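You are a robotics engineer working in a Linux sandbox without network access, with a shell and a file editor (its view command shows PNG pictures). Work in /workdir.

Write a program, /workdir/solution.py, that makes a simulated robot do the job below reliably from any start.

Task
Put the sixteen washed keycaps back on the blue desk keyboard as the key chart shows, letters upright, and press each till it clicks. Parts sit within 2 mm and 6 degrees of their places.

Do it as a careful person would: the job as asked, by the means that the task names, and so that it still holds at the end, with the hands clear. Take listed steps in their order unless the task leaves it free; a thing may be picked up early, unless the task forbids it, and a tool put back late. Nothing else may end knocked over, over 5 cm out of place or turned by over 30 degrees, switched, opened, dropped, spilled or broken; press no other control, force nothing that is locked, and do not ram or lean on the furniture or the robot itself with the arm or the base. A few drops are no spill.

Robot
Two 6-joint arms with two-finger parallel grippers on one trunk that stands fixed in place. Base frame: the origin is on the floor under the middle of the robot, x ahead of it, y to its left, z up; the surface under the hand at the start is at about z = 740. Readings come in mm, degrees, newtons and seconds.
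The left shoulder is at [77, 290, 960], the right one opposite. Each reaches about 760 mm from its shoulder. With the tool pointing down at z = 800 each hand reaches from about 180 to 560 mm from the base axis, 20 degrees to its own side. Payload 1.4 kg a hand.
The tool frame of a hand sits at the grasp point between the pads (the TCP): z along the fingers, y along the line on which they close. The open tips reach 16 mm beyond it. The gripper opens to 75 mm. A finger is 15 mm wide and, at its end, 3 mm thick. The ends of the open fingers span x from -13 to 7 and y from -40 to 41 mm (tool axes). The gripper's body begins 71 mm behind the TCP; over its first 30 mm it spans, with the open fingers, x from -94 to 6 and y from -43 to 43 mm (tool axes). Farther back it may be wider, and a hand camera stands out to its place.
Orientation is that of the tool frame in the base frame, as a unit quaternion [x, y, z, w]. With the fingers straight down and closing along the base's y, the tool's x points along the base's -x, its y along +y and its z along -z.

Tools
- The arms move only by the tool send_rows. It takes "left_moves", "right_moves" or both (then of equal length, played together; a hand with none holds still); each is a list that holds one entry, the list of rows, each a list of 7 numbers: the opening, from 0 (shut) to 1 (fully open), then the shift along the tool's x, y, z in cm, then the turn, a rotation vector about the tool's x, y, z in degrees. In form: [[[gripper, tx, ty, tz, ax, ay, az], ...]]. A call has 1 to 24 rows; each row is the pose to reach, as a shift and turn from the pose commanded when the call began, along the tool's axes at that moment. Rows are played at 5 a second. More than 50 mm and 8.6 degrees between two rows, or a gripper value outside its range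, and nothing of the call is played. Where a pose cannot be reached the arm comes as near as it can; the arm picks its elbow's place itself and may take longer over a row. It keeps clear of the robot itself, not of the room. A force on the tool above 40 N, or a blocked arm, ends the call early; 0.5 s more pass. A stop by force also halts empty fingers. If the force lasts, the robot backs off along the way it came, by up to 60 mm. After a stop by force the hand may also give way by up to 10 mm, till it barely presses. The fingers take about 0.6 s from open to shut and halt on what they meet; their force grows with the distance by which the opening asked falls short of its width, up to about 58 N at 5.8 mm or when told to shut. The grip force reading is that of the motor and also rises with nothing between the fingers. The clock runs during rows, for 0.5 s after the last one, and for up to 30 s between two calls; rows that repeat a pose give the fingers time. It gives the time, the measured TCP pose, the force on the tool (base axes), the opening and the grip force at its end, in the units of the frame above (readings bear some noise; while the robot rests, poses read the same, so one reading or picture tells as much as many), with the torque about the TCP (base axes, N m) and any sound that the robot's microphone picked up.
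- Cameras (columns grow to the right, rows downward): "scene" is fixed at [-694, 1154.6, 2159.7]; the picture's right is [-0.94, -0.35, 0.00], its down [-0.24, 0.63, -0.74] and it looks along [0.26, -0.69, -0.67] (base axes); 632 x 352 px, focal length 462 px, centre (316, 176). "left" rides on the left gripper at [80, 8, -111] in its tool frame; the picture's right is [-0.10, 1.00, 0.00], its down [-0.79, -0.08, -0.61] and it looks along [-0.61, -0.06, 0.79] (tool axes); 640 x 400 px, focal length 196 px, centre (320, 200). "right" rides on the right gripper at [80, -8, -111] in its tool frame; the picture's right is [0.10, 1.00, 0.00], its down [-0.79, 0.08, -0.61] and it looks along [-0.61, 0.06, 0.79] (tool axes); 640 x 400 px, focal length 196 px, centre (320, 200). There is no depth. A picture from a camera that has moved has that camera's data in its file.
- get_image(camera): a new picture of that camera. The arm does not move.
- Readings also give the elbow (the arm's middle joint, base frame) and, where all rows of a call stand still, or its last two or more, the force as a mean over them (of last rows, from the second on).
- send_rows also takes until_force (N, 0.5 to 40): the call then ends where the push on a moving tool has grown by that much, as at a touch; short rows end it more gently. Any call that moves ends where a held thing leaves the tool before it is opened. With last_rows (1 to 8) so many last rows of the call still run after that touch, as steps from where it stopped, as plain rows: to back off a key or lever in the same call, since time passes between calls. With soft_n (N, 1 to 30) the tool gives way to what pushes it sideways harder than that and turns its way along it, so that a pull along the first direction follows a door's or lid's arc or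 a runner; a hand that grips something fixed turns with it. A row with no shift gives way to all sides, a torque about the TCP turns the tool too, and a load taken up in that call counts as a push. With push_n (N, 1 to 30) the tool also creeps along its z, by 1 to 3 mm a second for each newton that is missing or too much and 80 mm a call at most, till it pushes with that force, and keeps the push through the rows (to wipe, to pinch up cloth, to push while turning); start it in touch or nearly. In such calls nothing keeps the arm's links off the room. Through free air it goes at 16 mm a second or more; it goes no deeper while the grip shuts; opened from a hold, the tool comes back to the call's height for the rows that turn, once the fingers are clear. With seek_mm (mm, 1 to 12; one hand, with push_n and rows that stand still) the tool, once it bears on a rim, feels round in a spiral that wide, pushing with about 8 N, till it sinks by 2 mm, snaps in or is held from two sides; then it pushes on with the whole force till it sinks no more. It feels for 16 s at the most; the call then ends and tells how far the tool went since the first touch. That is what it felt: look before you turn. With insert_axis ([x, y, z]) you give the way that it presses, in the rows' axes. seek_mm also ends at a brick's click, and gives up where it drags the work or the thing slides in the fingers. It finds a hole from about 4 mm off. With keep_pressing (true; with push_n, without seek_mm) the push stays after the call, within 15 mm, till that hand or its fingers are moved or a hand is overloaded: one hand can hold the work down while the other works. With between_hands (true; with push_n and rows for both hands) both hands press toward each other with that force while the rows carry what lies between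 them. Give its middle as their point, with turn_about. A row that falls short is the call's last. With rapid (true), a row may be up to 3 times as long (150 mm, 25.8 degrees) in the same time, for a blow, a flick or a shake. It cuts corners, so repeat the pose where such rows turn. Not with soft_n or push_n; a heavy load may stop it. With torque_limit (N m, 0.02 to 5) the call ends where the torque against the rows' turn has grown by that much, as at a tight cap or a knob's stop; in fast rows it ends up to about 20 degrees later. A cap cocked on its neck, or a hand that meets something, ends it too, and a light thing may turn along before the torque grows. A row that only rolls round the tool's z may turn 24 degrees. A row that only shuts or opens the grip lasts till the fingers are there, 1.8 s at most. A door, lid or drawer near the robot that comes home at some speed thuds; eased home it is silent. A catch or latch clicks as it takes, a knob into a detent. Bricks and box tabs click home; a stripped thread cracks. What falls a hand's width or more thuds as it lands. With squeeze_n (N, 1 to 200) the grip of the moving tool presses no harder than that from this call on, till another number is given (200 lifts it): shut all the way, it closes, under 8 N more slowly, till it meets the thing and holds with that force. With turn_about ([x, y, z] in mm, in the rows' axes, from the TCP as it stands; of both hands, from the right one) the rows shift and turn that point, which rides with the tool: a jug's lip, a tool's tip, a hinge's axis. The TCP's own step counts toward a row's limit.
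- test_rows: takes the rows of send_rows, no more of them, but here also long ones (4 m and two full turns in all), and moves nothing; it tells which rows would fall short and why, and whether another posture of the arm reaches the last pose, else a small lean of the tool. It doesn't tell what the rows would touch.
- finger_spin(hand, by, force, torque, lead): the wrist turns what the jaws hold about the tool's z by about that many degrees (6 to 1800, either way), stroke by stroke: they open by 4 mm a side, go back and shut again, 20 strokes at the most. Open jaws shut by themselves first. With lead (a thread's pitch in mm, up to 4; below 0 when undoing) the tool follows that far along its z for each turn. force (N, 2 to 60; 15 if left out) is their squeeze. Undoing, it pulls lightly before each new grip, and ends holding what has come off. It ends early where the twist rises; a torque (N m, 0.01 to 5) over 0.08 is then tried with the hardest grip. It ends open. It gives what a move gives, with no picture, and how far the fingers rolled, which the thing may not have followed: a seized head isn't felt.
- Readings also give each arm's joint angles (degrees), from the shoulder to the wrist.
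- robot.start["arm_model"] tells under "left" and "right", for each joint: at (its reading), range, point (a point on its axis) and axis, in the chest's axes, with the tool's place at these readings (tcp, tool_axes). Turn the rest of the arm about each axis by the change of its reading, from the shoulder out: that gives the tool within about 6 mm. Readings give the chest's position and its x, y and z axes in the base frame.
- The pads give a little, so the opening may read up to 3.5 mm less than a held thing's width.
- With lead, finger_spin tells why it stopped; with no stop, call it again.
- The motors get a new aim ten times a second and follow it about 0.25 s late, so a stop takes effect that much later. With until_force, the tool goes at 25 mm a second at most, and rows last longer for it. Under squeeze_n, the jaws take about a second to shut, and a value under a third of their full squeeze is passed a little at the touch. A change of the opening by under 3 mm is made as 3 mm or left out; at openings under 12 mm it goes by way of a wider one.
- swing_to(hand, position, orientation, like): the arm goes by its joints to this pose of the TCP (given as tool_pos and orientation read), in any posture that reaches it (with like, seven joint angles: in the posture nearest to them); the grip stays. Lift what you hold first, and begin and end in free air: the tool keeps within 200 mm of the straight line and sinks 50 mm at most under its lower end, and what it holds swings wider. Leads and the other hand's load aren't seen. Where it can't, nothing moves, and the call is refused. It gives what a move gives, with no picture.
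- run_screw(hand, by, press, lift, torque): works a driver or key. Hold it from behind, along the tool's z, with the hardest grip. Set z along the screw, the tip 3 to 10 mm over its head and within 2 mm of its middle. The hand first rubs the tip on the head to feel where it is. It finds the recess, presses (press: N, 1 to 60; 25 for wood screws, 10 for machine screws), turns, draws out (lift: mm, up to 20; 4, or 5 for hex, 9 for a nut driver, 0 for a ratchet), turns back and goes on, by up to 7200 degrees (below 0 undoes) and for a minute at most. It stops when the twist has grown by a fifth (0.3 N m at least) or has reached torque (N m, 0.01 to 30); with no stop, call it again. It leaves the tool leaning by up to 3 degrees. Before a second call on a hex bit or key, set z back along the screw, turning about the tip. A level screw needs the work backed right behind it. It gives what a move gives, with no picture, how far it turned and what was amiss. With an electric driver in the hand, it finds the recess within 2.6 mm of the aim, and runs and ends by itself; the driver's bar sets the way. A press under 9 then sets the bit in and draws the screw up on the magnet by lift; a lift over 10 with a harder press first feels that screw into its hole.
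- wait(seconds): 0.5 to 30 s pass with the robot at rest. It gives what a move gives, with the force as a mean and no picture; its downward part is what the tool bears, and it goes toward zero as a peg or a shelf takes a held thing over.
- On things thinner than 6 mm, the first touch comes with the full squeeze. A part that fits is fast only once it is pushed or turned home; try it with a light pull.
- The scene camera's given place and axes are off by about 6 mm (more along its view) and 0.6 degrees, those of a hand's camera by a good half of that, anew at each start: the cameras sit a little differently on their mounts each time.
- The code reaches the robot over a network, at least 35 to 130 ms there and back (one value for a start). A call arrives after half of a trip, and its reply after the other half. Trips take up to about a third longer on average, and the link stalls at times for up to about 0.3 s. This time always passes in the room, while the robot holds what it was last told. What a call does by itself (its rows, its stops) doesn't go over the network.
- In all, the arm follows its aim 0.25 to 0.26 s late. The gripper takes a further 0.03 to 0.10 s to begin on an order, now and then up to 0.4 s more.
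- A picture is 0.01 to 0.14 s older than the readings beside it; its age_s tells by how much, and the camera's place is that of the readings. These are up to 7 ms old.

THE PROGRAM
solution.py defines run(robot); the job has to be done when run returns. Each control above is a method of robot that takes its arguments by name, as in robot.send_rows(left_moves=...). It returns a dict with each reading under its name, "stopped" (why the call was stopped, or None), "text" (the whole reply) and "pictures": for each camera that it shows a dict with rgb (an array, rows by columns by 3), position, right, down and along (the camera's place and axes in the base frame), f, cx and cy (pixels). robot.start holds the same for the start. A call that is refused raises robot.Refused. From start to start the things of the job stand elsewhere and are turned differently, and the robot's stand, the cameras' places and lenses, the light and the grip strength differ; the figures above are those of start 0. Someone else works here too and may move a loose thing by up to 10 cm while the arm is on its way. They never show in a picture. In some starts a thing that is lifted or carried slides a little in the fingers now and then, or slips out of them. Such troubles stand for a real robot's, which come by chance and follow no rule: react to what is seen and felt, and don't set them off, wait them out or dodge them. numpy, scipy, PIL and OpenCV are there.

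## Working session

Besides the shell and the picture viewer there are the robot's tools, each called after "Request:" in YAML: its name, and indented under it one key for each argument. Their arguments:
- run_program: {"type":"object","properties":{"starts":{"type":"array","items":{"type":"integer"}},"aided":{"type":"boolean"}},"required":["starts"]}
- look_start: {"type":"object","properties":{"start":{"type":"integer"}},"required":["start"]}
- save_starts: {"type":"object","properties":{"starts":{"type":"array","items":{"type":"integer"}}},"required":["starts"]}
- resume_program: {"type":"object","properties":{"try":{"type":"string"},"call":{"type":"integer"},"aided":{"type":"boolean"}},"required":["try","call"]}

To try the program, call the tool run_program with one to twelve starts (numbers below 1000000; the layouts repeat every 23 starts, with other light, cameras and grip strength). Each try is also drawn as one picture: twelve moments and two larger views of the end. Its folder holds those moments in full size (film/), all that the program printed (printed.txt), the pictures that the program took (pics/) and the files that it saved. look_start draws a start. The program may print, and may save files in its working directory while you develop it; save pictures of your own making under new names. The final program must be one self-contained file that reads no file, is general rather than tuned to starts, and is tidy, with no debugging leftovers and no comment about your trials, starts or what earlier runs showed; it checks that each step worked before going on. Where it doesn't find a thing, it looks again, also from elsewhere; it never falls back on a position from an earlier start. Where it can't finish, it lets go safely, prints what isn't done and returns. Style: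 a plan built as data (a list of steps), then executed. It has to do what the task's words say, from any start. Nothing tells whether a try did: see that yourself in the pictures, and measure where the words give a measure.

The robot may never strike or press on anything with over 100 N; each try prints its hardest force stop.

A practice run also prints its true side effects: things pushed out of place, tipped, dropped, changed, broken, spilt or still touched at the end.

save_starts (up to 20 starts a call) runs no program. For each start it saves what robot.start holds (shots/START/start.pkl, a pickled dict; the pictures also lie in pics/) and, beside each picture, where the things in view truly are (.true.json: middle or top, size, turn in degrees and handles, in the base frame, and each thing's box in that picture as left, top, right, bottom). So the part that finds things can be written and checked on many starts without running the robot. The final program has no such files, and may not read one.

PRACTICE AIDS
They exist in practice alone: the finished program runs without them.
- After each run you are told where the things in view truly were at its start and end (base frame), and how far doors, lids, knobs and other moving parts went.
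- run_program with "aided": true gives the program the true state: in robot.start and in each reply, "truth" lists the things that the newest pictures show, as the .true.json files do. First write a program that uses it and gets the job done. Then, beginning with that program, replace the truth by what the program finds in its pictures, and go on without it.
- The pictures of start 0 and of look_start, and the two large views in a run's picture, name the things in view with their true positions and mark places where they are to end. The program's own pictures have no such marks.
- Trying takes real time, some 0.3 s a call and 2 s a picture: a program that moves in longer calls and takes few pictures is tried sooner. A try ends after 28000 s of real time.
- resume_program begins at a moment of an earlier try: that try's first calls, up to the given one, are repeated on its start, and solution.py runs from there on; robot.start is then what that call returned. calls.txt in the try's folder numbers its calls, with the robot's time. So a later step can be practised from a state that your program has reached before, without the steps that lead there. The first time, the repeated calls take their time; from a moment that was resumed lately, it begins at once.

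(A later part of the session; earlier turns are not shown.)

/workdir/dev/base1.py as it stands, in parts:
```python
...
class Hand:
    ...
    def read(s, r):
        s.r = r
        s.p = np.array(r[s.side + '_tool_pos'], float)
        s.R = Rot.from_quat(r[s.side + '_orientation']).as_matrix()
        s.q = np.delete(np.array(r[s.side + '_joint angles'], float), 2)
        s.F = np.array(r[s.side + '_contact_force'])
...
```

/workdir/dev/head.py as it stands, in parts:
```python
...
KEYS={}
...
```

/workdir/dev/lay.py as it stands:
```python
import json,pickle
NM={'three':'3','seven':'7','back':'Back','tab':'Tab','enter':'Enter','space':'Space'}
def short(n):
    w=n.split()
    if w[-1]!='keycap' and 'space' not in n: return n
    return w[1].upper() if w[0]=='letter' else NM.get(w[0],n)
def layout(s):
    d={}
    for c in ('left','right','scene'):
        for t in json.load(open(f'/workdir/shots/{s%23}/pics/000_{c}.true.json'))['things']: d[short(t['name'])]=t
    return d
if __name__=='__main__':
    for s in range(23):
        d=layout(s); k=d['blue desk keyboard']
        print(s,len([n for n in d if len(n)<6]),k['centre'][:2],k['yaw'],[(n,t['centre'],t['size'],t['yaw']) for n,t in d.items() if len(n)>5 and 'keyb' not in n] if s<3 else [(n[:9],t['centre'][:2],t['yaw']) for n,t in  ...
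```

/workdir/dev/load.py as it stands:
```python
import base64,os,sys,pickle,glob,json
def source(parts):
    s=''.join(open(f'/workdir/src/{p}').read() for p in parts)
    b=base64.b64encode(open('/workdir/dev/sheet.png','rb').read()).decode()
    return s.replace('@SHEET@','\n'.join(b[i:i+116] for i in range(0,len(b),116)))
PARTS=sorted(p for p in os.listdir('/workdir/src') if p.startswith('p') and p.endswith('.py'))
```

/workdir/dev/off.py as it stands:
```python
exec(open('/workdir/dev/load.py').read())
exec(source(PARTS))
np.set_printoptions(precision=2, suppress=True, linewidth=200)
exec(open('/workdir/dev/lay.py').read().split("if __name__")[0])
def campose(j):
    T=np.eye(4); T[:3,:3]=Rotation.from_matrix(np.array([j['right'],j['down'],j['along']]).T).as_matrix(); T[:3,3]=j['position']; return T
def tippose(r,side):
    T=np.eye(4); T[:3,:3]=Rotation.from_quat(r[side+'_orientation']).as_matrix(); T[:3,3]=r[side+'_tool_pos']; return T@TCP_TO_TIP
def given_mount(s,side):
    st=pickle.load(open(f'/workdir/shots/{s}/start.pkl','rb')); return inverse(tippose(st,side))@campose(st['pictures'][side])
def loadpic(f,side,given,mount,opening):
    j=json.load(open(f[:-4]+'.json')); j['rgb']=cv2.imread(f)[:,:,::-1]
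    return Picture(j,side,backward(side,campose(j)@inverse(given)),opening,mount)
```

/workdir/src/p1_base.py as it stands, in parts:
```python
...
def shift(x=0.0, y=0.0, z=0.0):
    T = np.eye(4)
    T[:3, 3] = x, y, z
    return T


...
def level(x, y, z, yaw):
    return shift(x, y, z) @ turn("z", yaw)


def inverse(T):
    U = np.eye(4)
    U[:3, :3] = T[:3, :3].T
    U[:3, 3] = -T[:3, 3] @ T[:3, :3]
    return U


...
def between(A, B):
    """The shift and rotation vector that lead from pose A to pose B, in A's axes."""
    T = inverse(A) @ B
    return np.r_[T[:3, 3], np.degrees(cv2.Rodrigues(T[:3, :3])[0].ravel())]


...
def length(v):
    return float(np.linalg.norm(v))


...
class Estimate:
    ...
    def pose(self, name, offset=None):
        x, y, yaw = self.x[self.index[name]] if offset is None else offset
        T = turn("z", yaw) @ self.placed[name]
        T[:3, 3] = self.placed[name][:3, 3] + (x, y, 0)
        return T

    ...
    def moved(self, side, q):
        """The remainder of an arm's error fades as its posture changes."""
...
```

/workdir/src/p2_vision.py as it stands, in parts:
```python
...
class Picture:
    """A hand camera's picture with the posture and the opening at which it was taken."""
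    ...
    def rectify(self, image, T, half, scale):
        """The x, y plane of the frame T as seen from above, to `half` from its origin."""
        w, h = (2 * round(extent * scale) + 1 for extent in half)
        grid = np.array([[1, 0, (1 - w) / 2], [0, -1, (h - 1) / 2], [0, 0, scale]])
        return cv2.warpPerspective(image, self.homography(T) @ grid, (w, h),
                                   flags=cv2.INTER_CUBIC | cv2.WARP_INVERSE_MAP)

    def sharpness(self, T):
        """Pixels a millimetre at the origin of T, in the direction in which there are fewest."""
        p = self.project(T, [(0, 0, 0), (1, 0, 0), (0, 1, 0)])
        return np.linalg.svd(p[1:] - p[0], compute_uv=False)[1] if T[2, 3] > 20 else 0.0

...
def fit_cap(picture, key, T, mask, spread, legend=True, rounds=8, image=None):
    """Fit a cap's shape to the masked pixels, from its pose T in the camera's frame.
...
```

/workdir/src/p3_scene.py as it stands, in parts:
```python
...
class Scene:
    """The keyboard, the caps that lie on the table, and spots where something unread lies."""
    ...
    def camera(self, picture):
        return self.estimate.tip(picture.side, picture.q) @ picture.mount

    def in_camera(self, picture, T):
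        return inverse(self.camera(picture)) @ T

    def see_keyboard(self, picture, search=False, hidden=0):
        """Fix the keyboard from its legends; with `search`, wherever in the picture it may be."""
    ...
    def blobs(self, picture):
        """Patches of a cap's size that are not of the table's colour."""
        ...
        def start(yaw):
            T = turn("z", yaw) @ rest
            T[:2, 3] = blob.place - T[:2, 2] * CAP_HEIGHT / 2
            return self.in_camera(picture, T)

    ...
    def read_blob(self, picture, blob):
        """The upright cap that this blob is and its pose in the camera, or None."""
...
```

View /workdir/v/a.png

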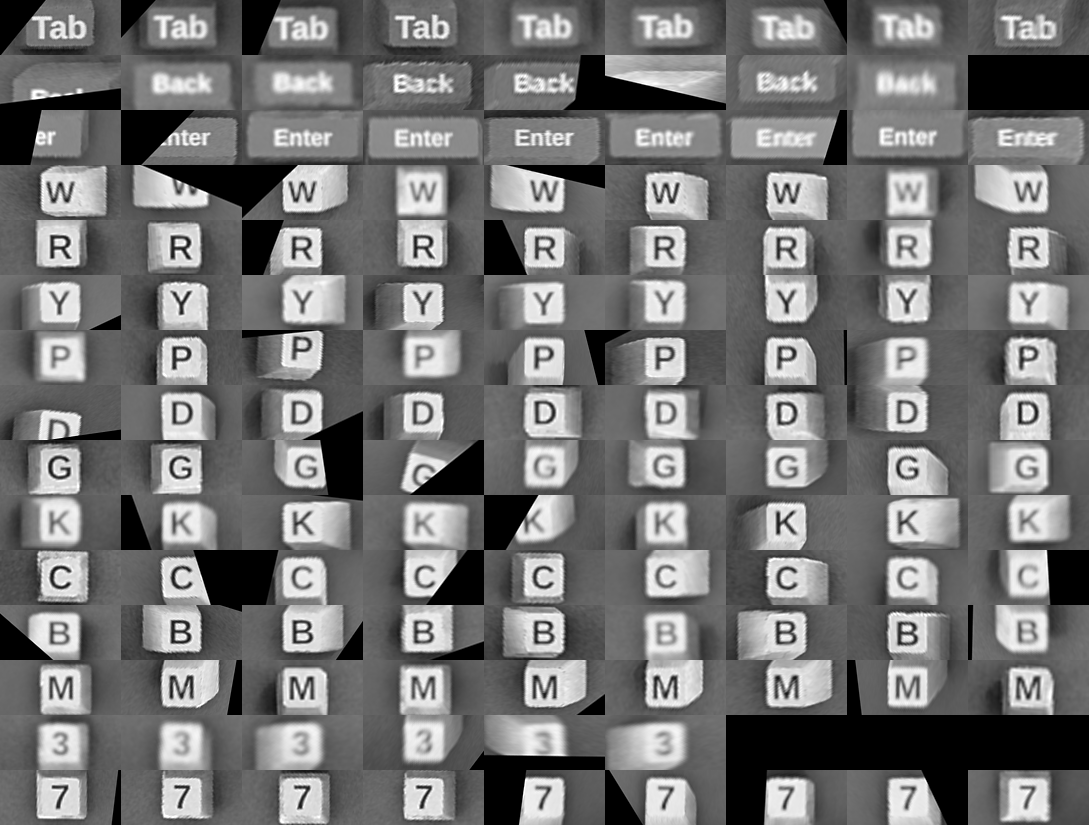

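```bash
cd /workdir; cat > /tmp/t3.py <<'E'
exec(open('/workdir/dev/off.py').read())
OUT=pickle.load(open('/tmp/tops.pkl','rb')); sheet=cv2.imread('dev/sheet.png',0)
H,Wd=sheet.shape; u,v=np.meshgrid(np.arange(Wd),np.arange(H)); X=(u-(Wd-1)/2)/3; Y=((H-1)/2-v)/3
k=KEYS["'"]; sheet[(abs(X-k.x)<6)&(abs(Y-k.y)<6)&(np.hypot(X-k.x,Y-k.y)>1.3)]=0
for n in WASHED[1:]:
    k=KEYS[n]; hx=int(3*min(k.half-3.4,12.4)); sl=np.s_[27-16:27+17,60-hx:60+hx+1]
    o=[x['top']*(-1 if k.colour=='cream' else 1) for x in OUT if x['n']==n and x['c']<0.4 and x['top'][sl].min()>5]
    o=[(t-t[sl].mean())/t[sl].std() for t in o]; ref=np.mean(o,0)
    for it in range(3):
        al=[]
        for t in o:
            sc=cv2.matchTemplate(t,ref[sl],cv2.TM_CCOEFF_NORMED); _,b,_,(a,c)=cv2.minMaxLoc(sc)
            try:
                pk=lambda a,b,c:(a-c)/(2*(a-2*b+c)); dx=a+pk(*sc[c,a-1:a+2])-(60-hx); dy=c+pk(*sc[c-1:c+2,a])-11
            except Exception: continue
            t2=cv2.warpAffine(t,np.float32([[1,0,-dx],[0,1,-dy]]),t.shape[::-1],flags=cv2.INTER_CUBIC); al.append((b,np.abs(cv2.Laplacian(cv2.GaussianBlur(t2,(0,0),1.2),-1))[sl].mean(),dx,dy,t2))
        al=sorted([a for a in al if a[0]>.8],key=lambda a:-a[1])[:max(4,len(al)//2)]; ref=np.mean([a[4] for a in al],0)
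    d=ref-np.percentile(ref[sl],25); d/=np.percentile(d[sl],99); big=cv2.resize(d[sl],None,fx=8,fy=8,interpolation=cv2.INTER_CUBIC)>.52
    ys,xs=np.nonzero(big); cx=((xs.min()+xs.max())/2-(big.shape[1]-1)/2)/8; cy=((ys.min()+ys.max())/2-(big.shape[0]-1)/2)/8
    print(n,len(al),'centre',round(cx/3,2),round(cy/3,2),'size',np.ptp(xs)/24,np.ptp(ys)/24)
    m=(abs(X-k.x)<hx/3)&(abs(Y-k.y)<5.2); sheet[m]=255*(map_coordinates(d,[27+cy-(Y[m]-k.y)*3,60+cx+(X[m]-k.x)*3],order=3)>.52)
cv2.imwrite('dev/sheet.png',sheet,[cv2.IMWRITE_PNG_BILEVEL,1,cv2.IMWRITE_PNG_COMPRESSION,9]); print(os.path.getsize('dev/sheet.png'))
# ink centres of the fixed keys
print([(n,*np.round([(X[m].min()+X[m].max())/2-k.x,(Y[m].min()+Y[m].max())/2-k.y],1).tolist()) for n,k in KEYS.items() if n in '12456890QETUIOASFHJLZXVN' for m in [(abs(X-k.x)<6)&(abs(Y-k.y)<6)&(sheet>0)]])
E
python3 /tmp/t3.py; cp dev/sheet.png v/a.png
```

```text
Tab 7 centre -0.25 -0.17 size 17.958333333333332 7.875
Back 4 centre -0.02 0.06 size 19.416666666666668 6.416666666666667
Enter 5 centre 0.0 0.02 size 19.208333333333332 5.5
W 4 centre -0.02 -0.08 size 8.916666666666666 6.791666666666667
R 11 centre 0.02 0.04 size 6.666666666666667 7.708333333333333
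Y 7 centre -0.15 0.02 size 6.25 7.666666666666667
P 8 centre 0.06 0.06 size 6.333333333333333 7.666666666666667
D 10 centre -0.02 0.04 size 6.75 7.708333333333333
G 10 centre -0.17 -0.02 size 7.375 7.75
K 9 centre -0.04 0.08 size 6.625 7.708333333333333
C 8 centre -0.1 -0.02 size 6.833333333333333 7.75
B 10 centre -0.02 0.04 size 6.75 7.791666666666667
M 6 centre -0.04 0.02 size 7.875 7.666666666666667
3 4 centre -0.04 0.27 size 5.125 7.833333333333333
7 15 centre -0.06 0.04 size 5.166666666666667 7.791666666666667
3047
[('1', -0.0, 0.2), ('2', -0.2, 0.2), ('4', -0.2, 0.2), ('5', -0.2, 0.2), ('6', -0.1, 0.1), ('8', -0.2, 0.1), ('9', 0.1, 0.1), ('0', 0.0, 0.1), ('Q', -0.2, 0.3), ('E', 0.0, 0.3), ('T', -0.3, 0.3), ('U', -0.0, 0.3), ('I', -0.1, 0.3), ('O', 0.0, 0.1), ('A', -0.3, 0.2), ('S', -0.0, 0.2), ('F', -0.1, 0.2), ('H', -0.1, 0.2), ('J', -0.3, 0.2), ('L', 0.1, 0.2), ('Z', -0.2, 0.2), ('X', -0.1, 0.2), ('V', 0.0, 0.2), ('N', -0.3, 0.2)]
```

View /workdir/v/a.png

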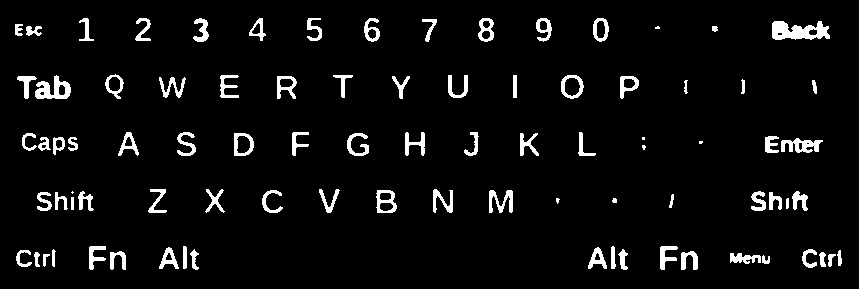

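```bash
cd /workdir; cat > /tmp/t4.py <<'E'
exec(open('/workdir/dev/off.py').read())
import time
M=pickle.load(open('/tmp/M.pkl','rb')); OUT=[]; FIT=[]
for s in (3,7,12,17):
    sc=Scene(); L=layout(s); k=L['blue desk keyboard']; KT=level(*k['centre'][:2],766,k['yaw'])
    for f in sorted(glob.glob(f'runs/005_start{s}/pics/*t.png'))[2:]:
        side='left' if 'left' in f else 'right'; g=given_mount(s,side); p=loadpic(f,side,g,M.get((s,side),g),18.7)
        sc.estimate.moved(side,p.q)
        ok=sc.see_keyboard(p) or sc.see_keyboard(p,True)
        if not sc.has_keyboard: continue
        W=sc.pose('keyboard')@inverse(KT)
        for b in sc.blobs(p):
            near=min((length((W@level(*L[n]['centre'][:2],740,0))[:2,3]-b.place),n) for n in WASHED if n in L)
            n=near[1] if near[0]<18 else None
            sh=p.sharpness(sc.in_camera(p,shift(*b.place,751)))
            if sh<0.55: continue
            r=sc.read_blob(p,b)
            if r is None: res='none'
            elif r[0].name=='Space' and n is None: res='ok'
            else: res='ok' if r[0].name==n and abs(between(W@level(*L[n]['centre'][:2],740,L[n]['yaw']),sc.camera(p)@r[1])[5])<10 else 'BAD'
            if res=='BAD': print(f,n,r[0].name,sh)
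            OUT.append((sh,res,n))
            if res=='ok' and ok and sh>1.0 and s in (3,7,17): FIT.append((p,r[0],r[1],b.mask,sc.camera(p),s))
for lo,hi in ((.55,.7),(.7,.85),(.85,1),(1,9)):
    o=[x for x in OUT if lo<=x[0]<hi]; print(lo,{k:sum(x[1]==k for x in o) for k in ('ok','none','BAD')},[x[2] for x in o if x[1]=='none'][:25])
def cap_corners(key, margin=0.0):
    ring = np.array([(-1, -1), (1, -1), (1, 1), (-1, 1)]); base = np.array([key.half, 9.0]) + margin
    return np.r_[np.c_[ring * (base+DB), np.zeros(4)], np.c_[ring * (base - CAP_TAPER+DT), np.full(4, CAP_HEIGHT)]]
FIT=FIT[::2]
for DB,DT in ((0,0),(0,.25),(.2,.2),(.2,.4),(.3,.2),(0,.5),(-.2,.4)):
    o=[]
    for p,k,T,m,C,s in FIT:
        T2,c=fit_cap(p,k,T,m,ON_TABLE); o.append(((C@T2)[2,3]-740,c,k.colour=='cream',s,p.side=='left'))
    o=np.array(o); print(DB,DT,len(o),'cost %.3f'%np.median(o[:,1]),'dz cream %.2f+-%.2f'%(np.median(o[o[:,2]>0,0]),1.48*np.median(abs(o[o[:,2]>0,0]-np.median(o[o[:,2]>0,0])))),'other',o[o[:,2]==0,0].round(1),[np.median(o[(o[:,3]==s)&(o[:,2]>0),0]).round(1) for s in (3,7,17)])
E
python3 /tmp/t4.py
```

```text
runs/005_start7/pics/091_left.png C D 0.6743166498608858
runs/005_start7/pics/140_left.png None R 1.7969140159625343
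runs/005_start7/pics/146_left.png None R 0.780763842907541
runs/005_start7/pics/150_left.png None R 0.8227296207685784
runs/005_start7/pics/156_left.png None R 1.0911140512395108
runs/005_start7/pics/160_left.png None R 1.3089661103202013
runs/005_start7/pics/185_left.png None R 1.498308180511517
runs/005_start7/pics/189_left.png None R 1.496812095958241
0.55 {'ok': 95, 'none': 53, 'BAD': 1} ['K', 'Y', 'C', 'B', 'G', 'B', 'P', None, '7', 'D', 'G', '7', 'G', 'M', 'Y', 'M', '7', 'K', None, None, None, 'C', 'B', 'K', 'C']
0.7 {'ok': 91, 'none': 18, 'BAD': 2} ['Back', None, 'Enter', 'M', 'D', None, 'D', 'G', 'G', None, 'Back', 'B', 'W', '3', 'M', 'M', None, 'P']
0.85 {'ok': 49, 'none': 11, 'BAD': 0} [None, 'Y', None, '7', '3', 'Tab', None, 'C', None, 'B', 'Tab']
1 {'ok': 166, 'none': 24, 'BAD': 5} ['D', '7', None, 'Back', 'W', 'C', 'G', None, 'W', None, 'G', None, None, 'Enter', '7', None, None, None, 'K', None, 'C', 'P', '7', 'Enter']
0 0 60 cost 0.161 dz cream 3.11+-2.12 other [2.6 0.8 1. ] [np.float64(3.2), np.float64(4.9), np.float64(2.0)]
0 0.25 60 cost 0.143 dz cream 1.12+-1.75 other [ 1.5 -0.7 -0.2] [np.float64(0.7), np.float64(3.0), np.float64(0.8)]
0.2 0.2 60 cost 0.150 dz cream -0.10+-1.91 other [ 1.  -1.6 -1. ] [np.float64(-0.5), np.float64(1.7), np.float64(-0.7)]
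0.2 0.4 60 cost 0.147 dz cream -1.48+-1.75 other [-0.3 -2.8 -1.8] [np.float64(-2.3), np.float64(0.4), np.float64(-2.2)]
0.3 0.2 60 cost 0.160 dz cream -0.73+-1.72 other [ 0.7 -2.2 -1.6] [np.float64(-1.5), np.float64(0.6), np.float64(-1.5)]
0 0.5 60 cost 0.159 dz cream -0.29+-2.45 other [-0.1 -2.2 -1.4] [np.float64(-1.8), np.float64(1.4), np.float64(-1.1)]
-0.2 0.4 60 cost 0.166 dz cream 1.94+-2.52 other [ 1.2 -0.4  0.1] [np.float64(0.6), np.float64(3.6), np.float64(1.2)]
```

```bash
cd /workdir; cat > /tmp/t5.py <<'E'
exec(open('/workdir/dev/off.py').read())
for s in range(23):
    L=layout(s); print(s,[(n,*map(int,t['centre'][:2])) for n,t in L.items() if len(n)<6 and (t['centre'][1]>320 or t['centre'][0]>640 or t['centre'][0]<215)])
ims=[]
for s in (0,2,4,5,10,13,15,19,21):
    st=pickle.load(open(f'/workdir/shots/{s}/start.pkl','rb')); g=given_mount(s,'left'); p=Picture(st['pictures']['left'],'left',None,75,g)
    im=p.rectify(p.rgb,inverse(campose(st['pictures']['left']))@level(480,250,745,-90),(330,330),0.6)
    im=np.clip(im*1.3,0,255).astype(np.uint8)[:,:,::-1].copy(); cv2.putText(im,str(s),(5,20),0,.7,(0,255,255),2); ims.append(im)
cv2.imwrite('v/a.png',np.vstack([np.hstack(ims[i:i+3]) for i in (0,3,6)]))
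E
python3 /tmp/t5.py
```

```text
0 [('7', 383, 368)]
1 [('R', 211, 93)]
2 [('3', 201, -88)]
3 []
4 [('R', 576, 351)]
5 [('C', 672, 88), ('Space', 580, 349)]
6 [('R', 667, 158), ('Y', 629, 324)]
7 []
8 [('R', 520, 352), ('Y', 657, 56), ('Enter', 656, 193), ('C', 693, 113)]
9 []
10 [('W', 654, 22)]
11 []
12 []
13 [('R', 592, 396), ('Y', 605, 353), ('P', 649, 106)]
14 [('R', 480, 381), ('Y', 523, 333), ('Enter', 246, 370), ('M', 303, 353)]
15 [('R', 210, 97)]
16 [('7', 676, -12), ('R', 670, -63), ('B', 651, -340)]
17 [('Back', 201, -45), ('Y', 279, 333), ('C', 204, 108)]
18 [('R', 406, 321)]
19 [('R', 369, 355)]
20 [('R', 209, 115), ('Y', 205, 37)]
21 []
22 [('P', 187, -206)]
```

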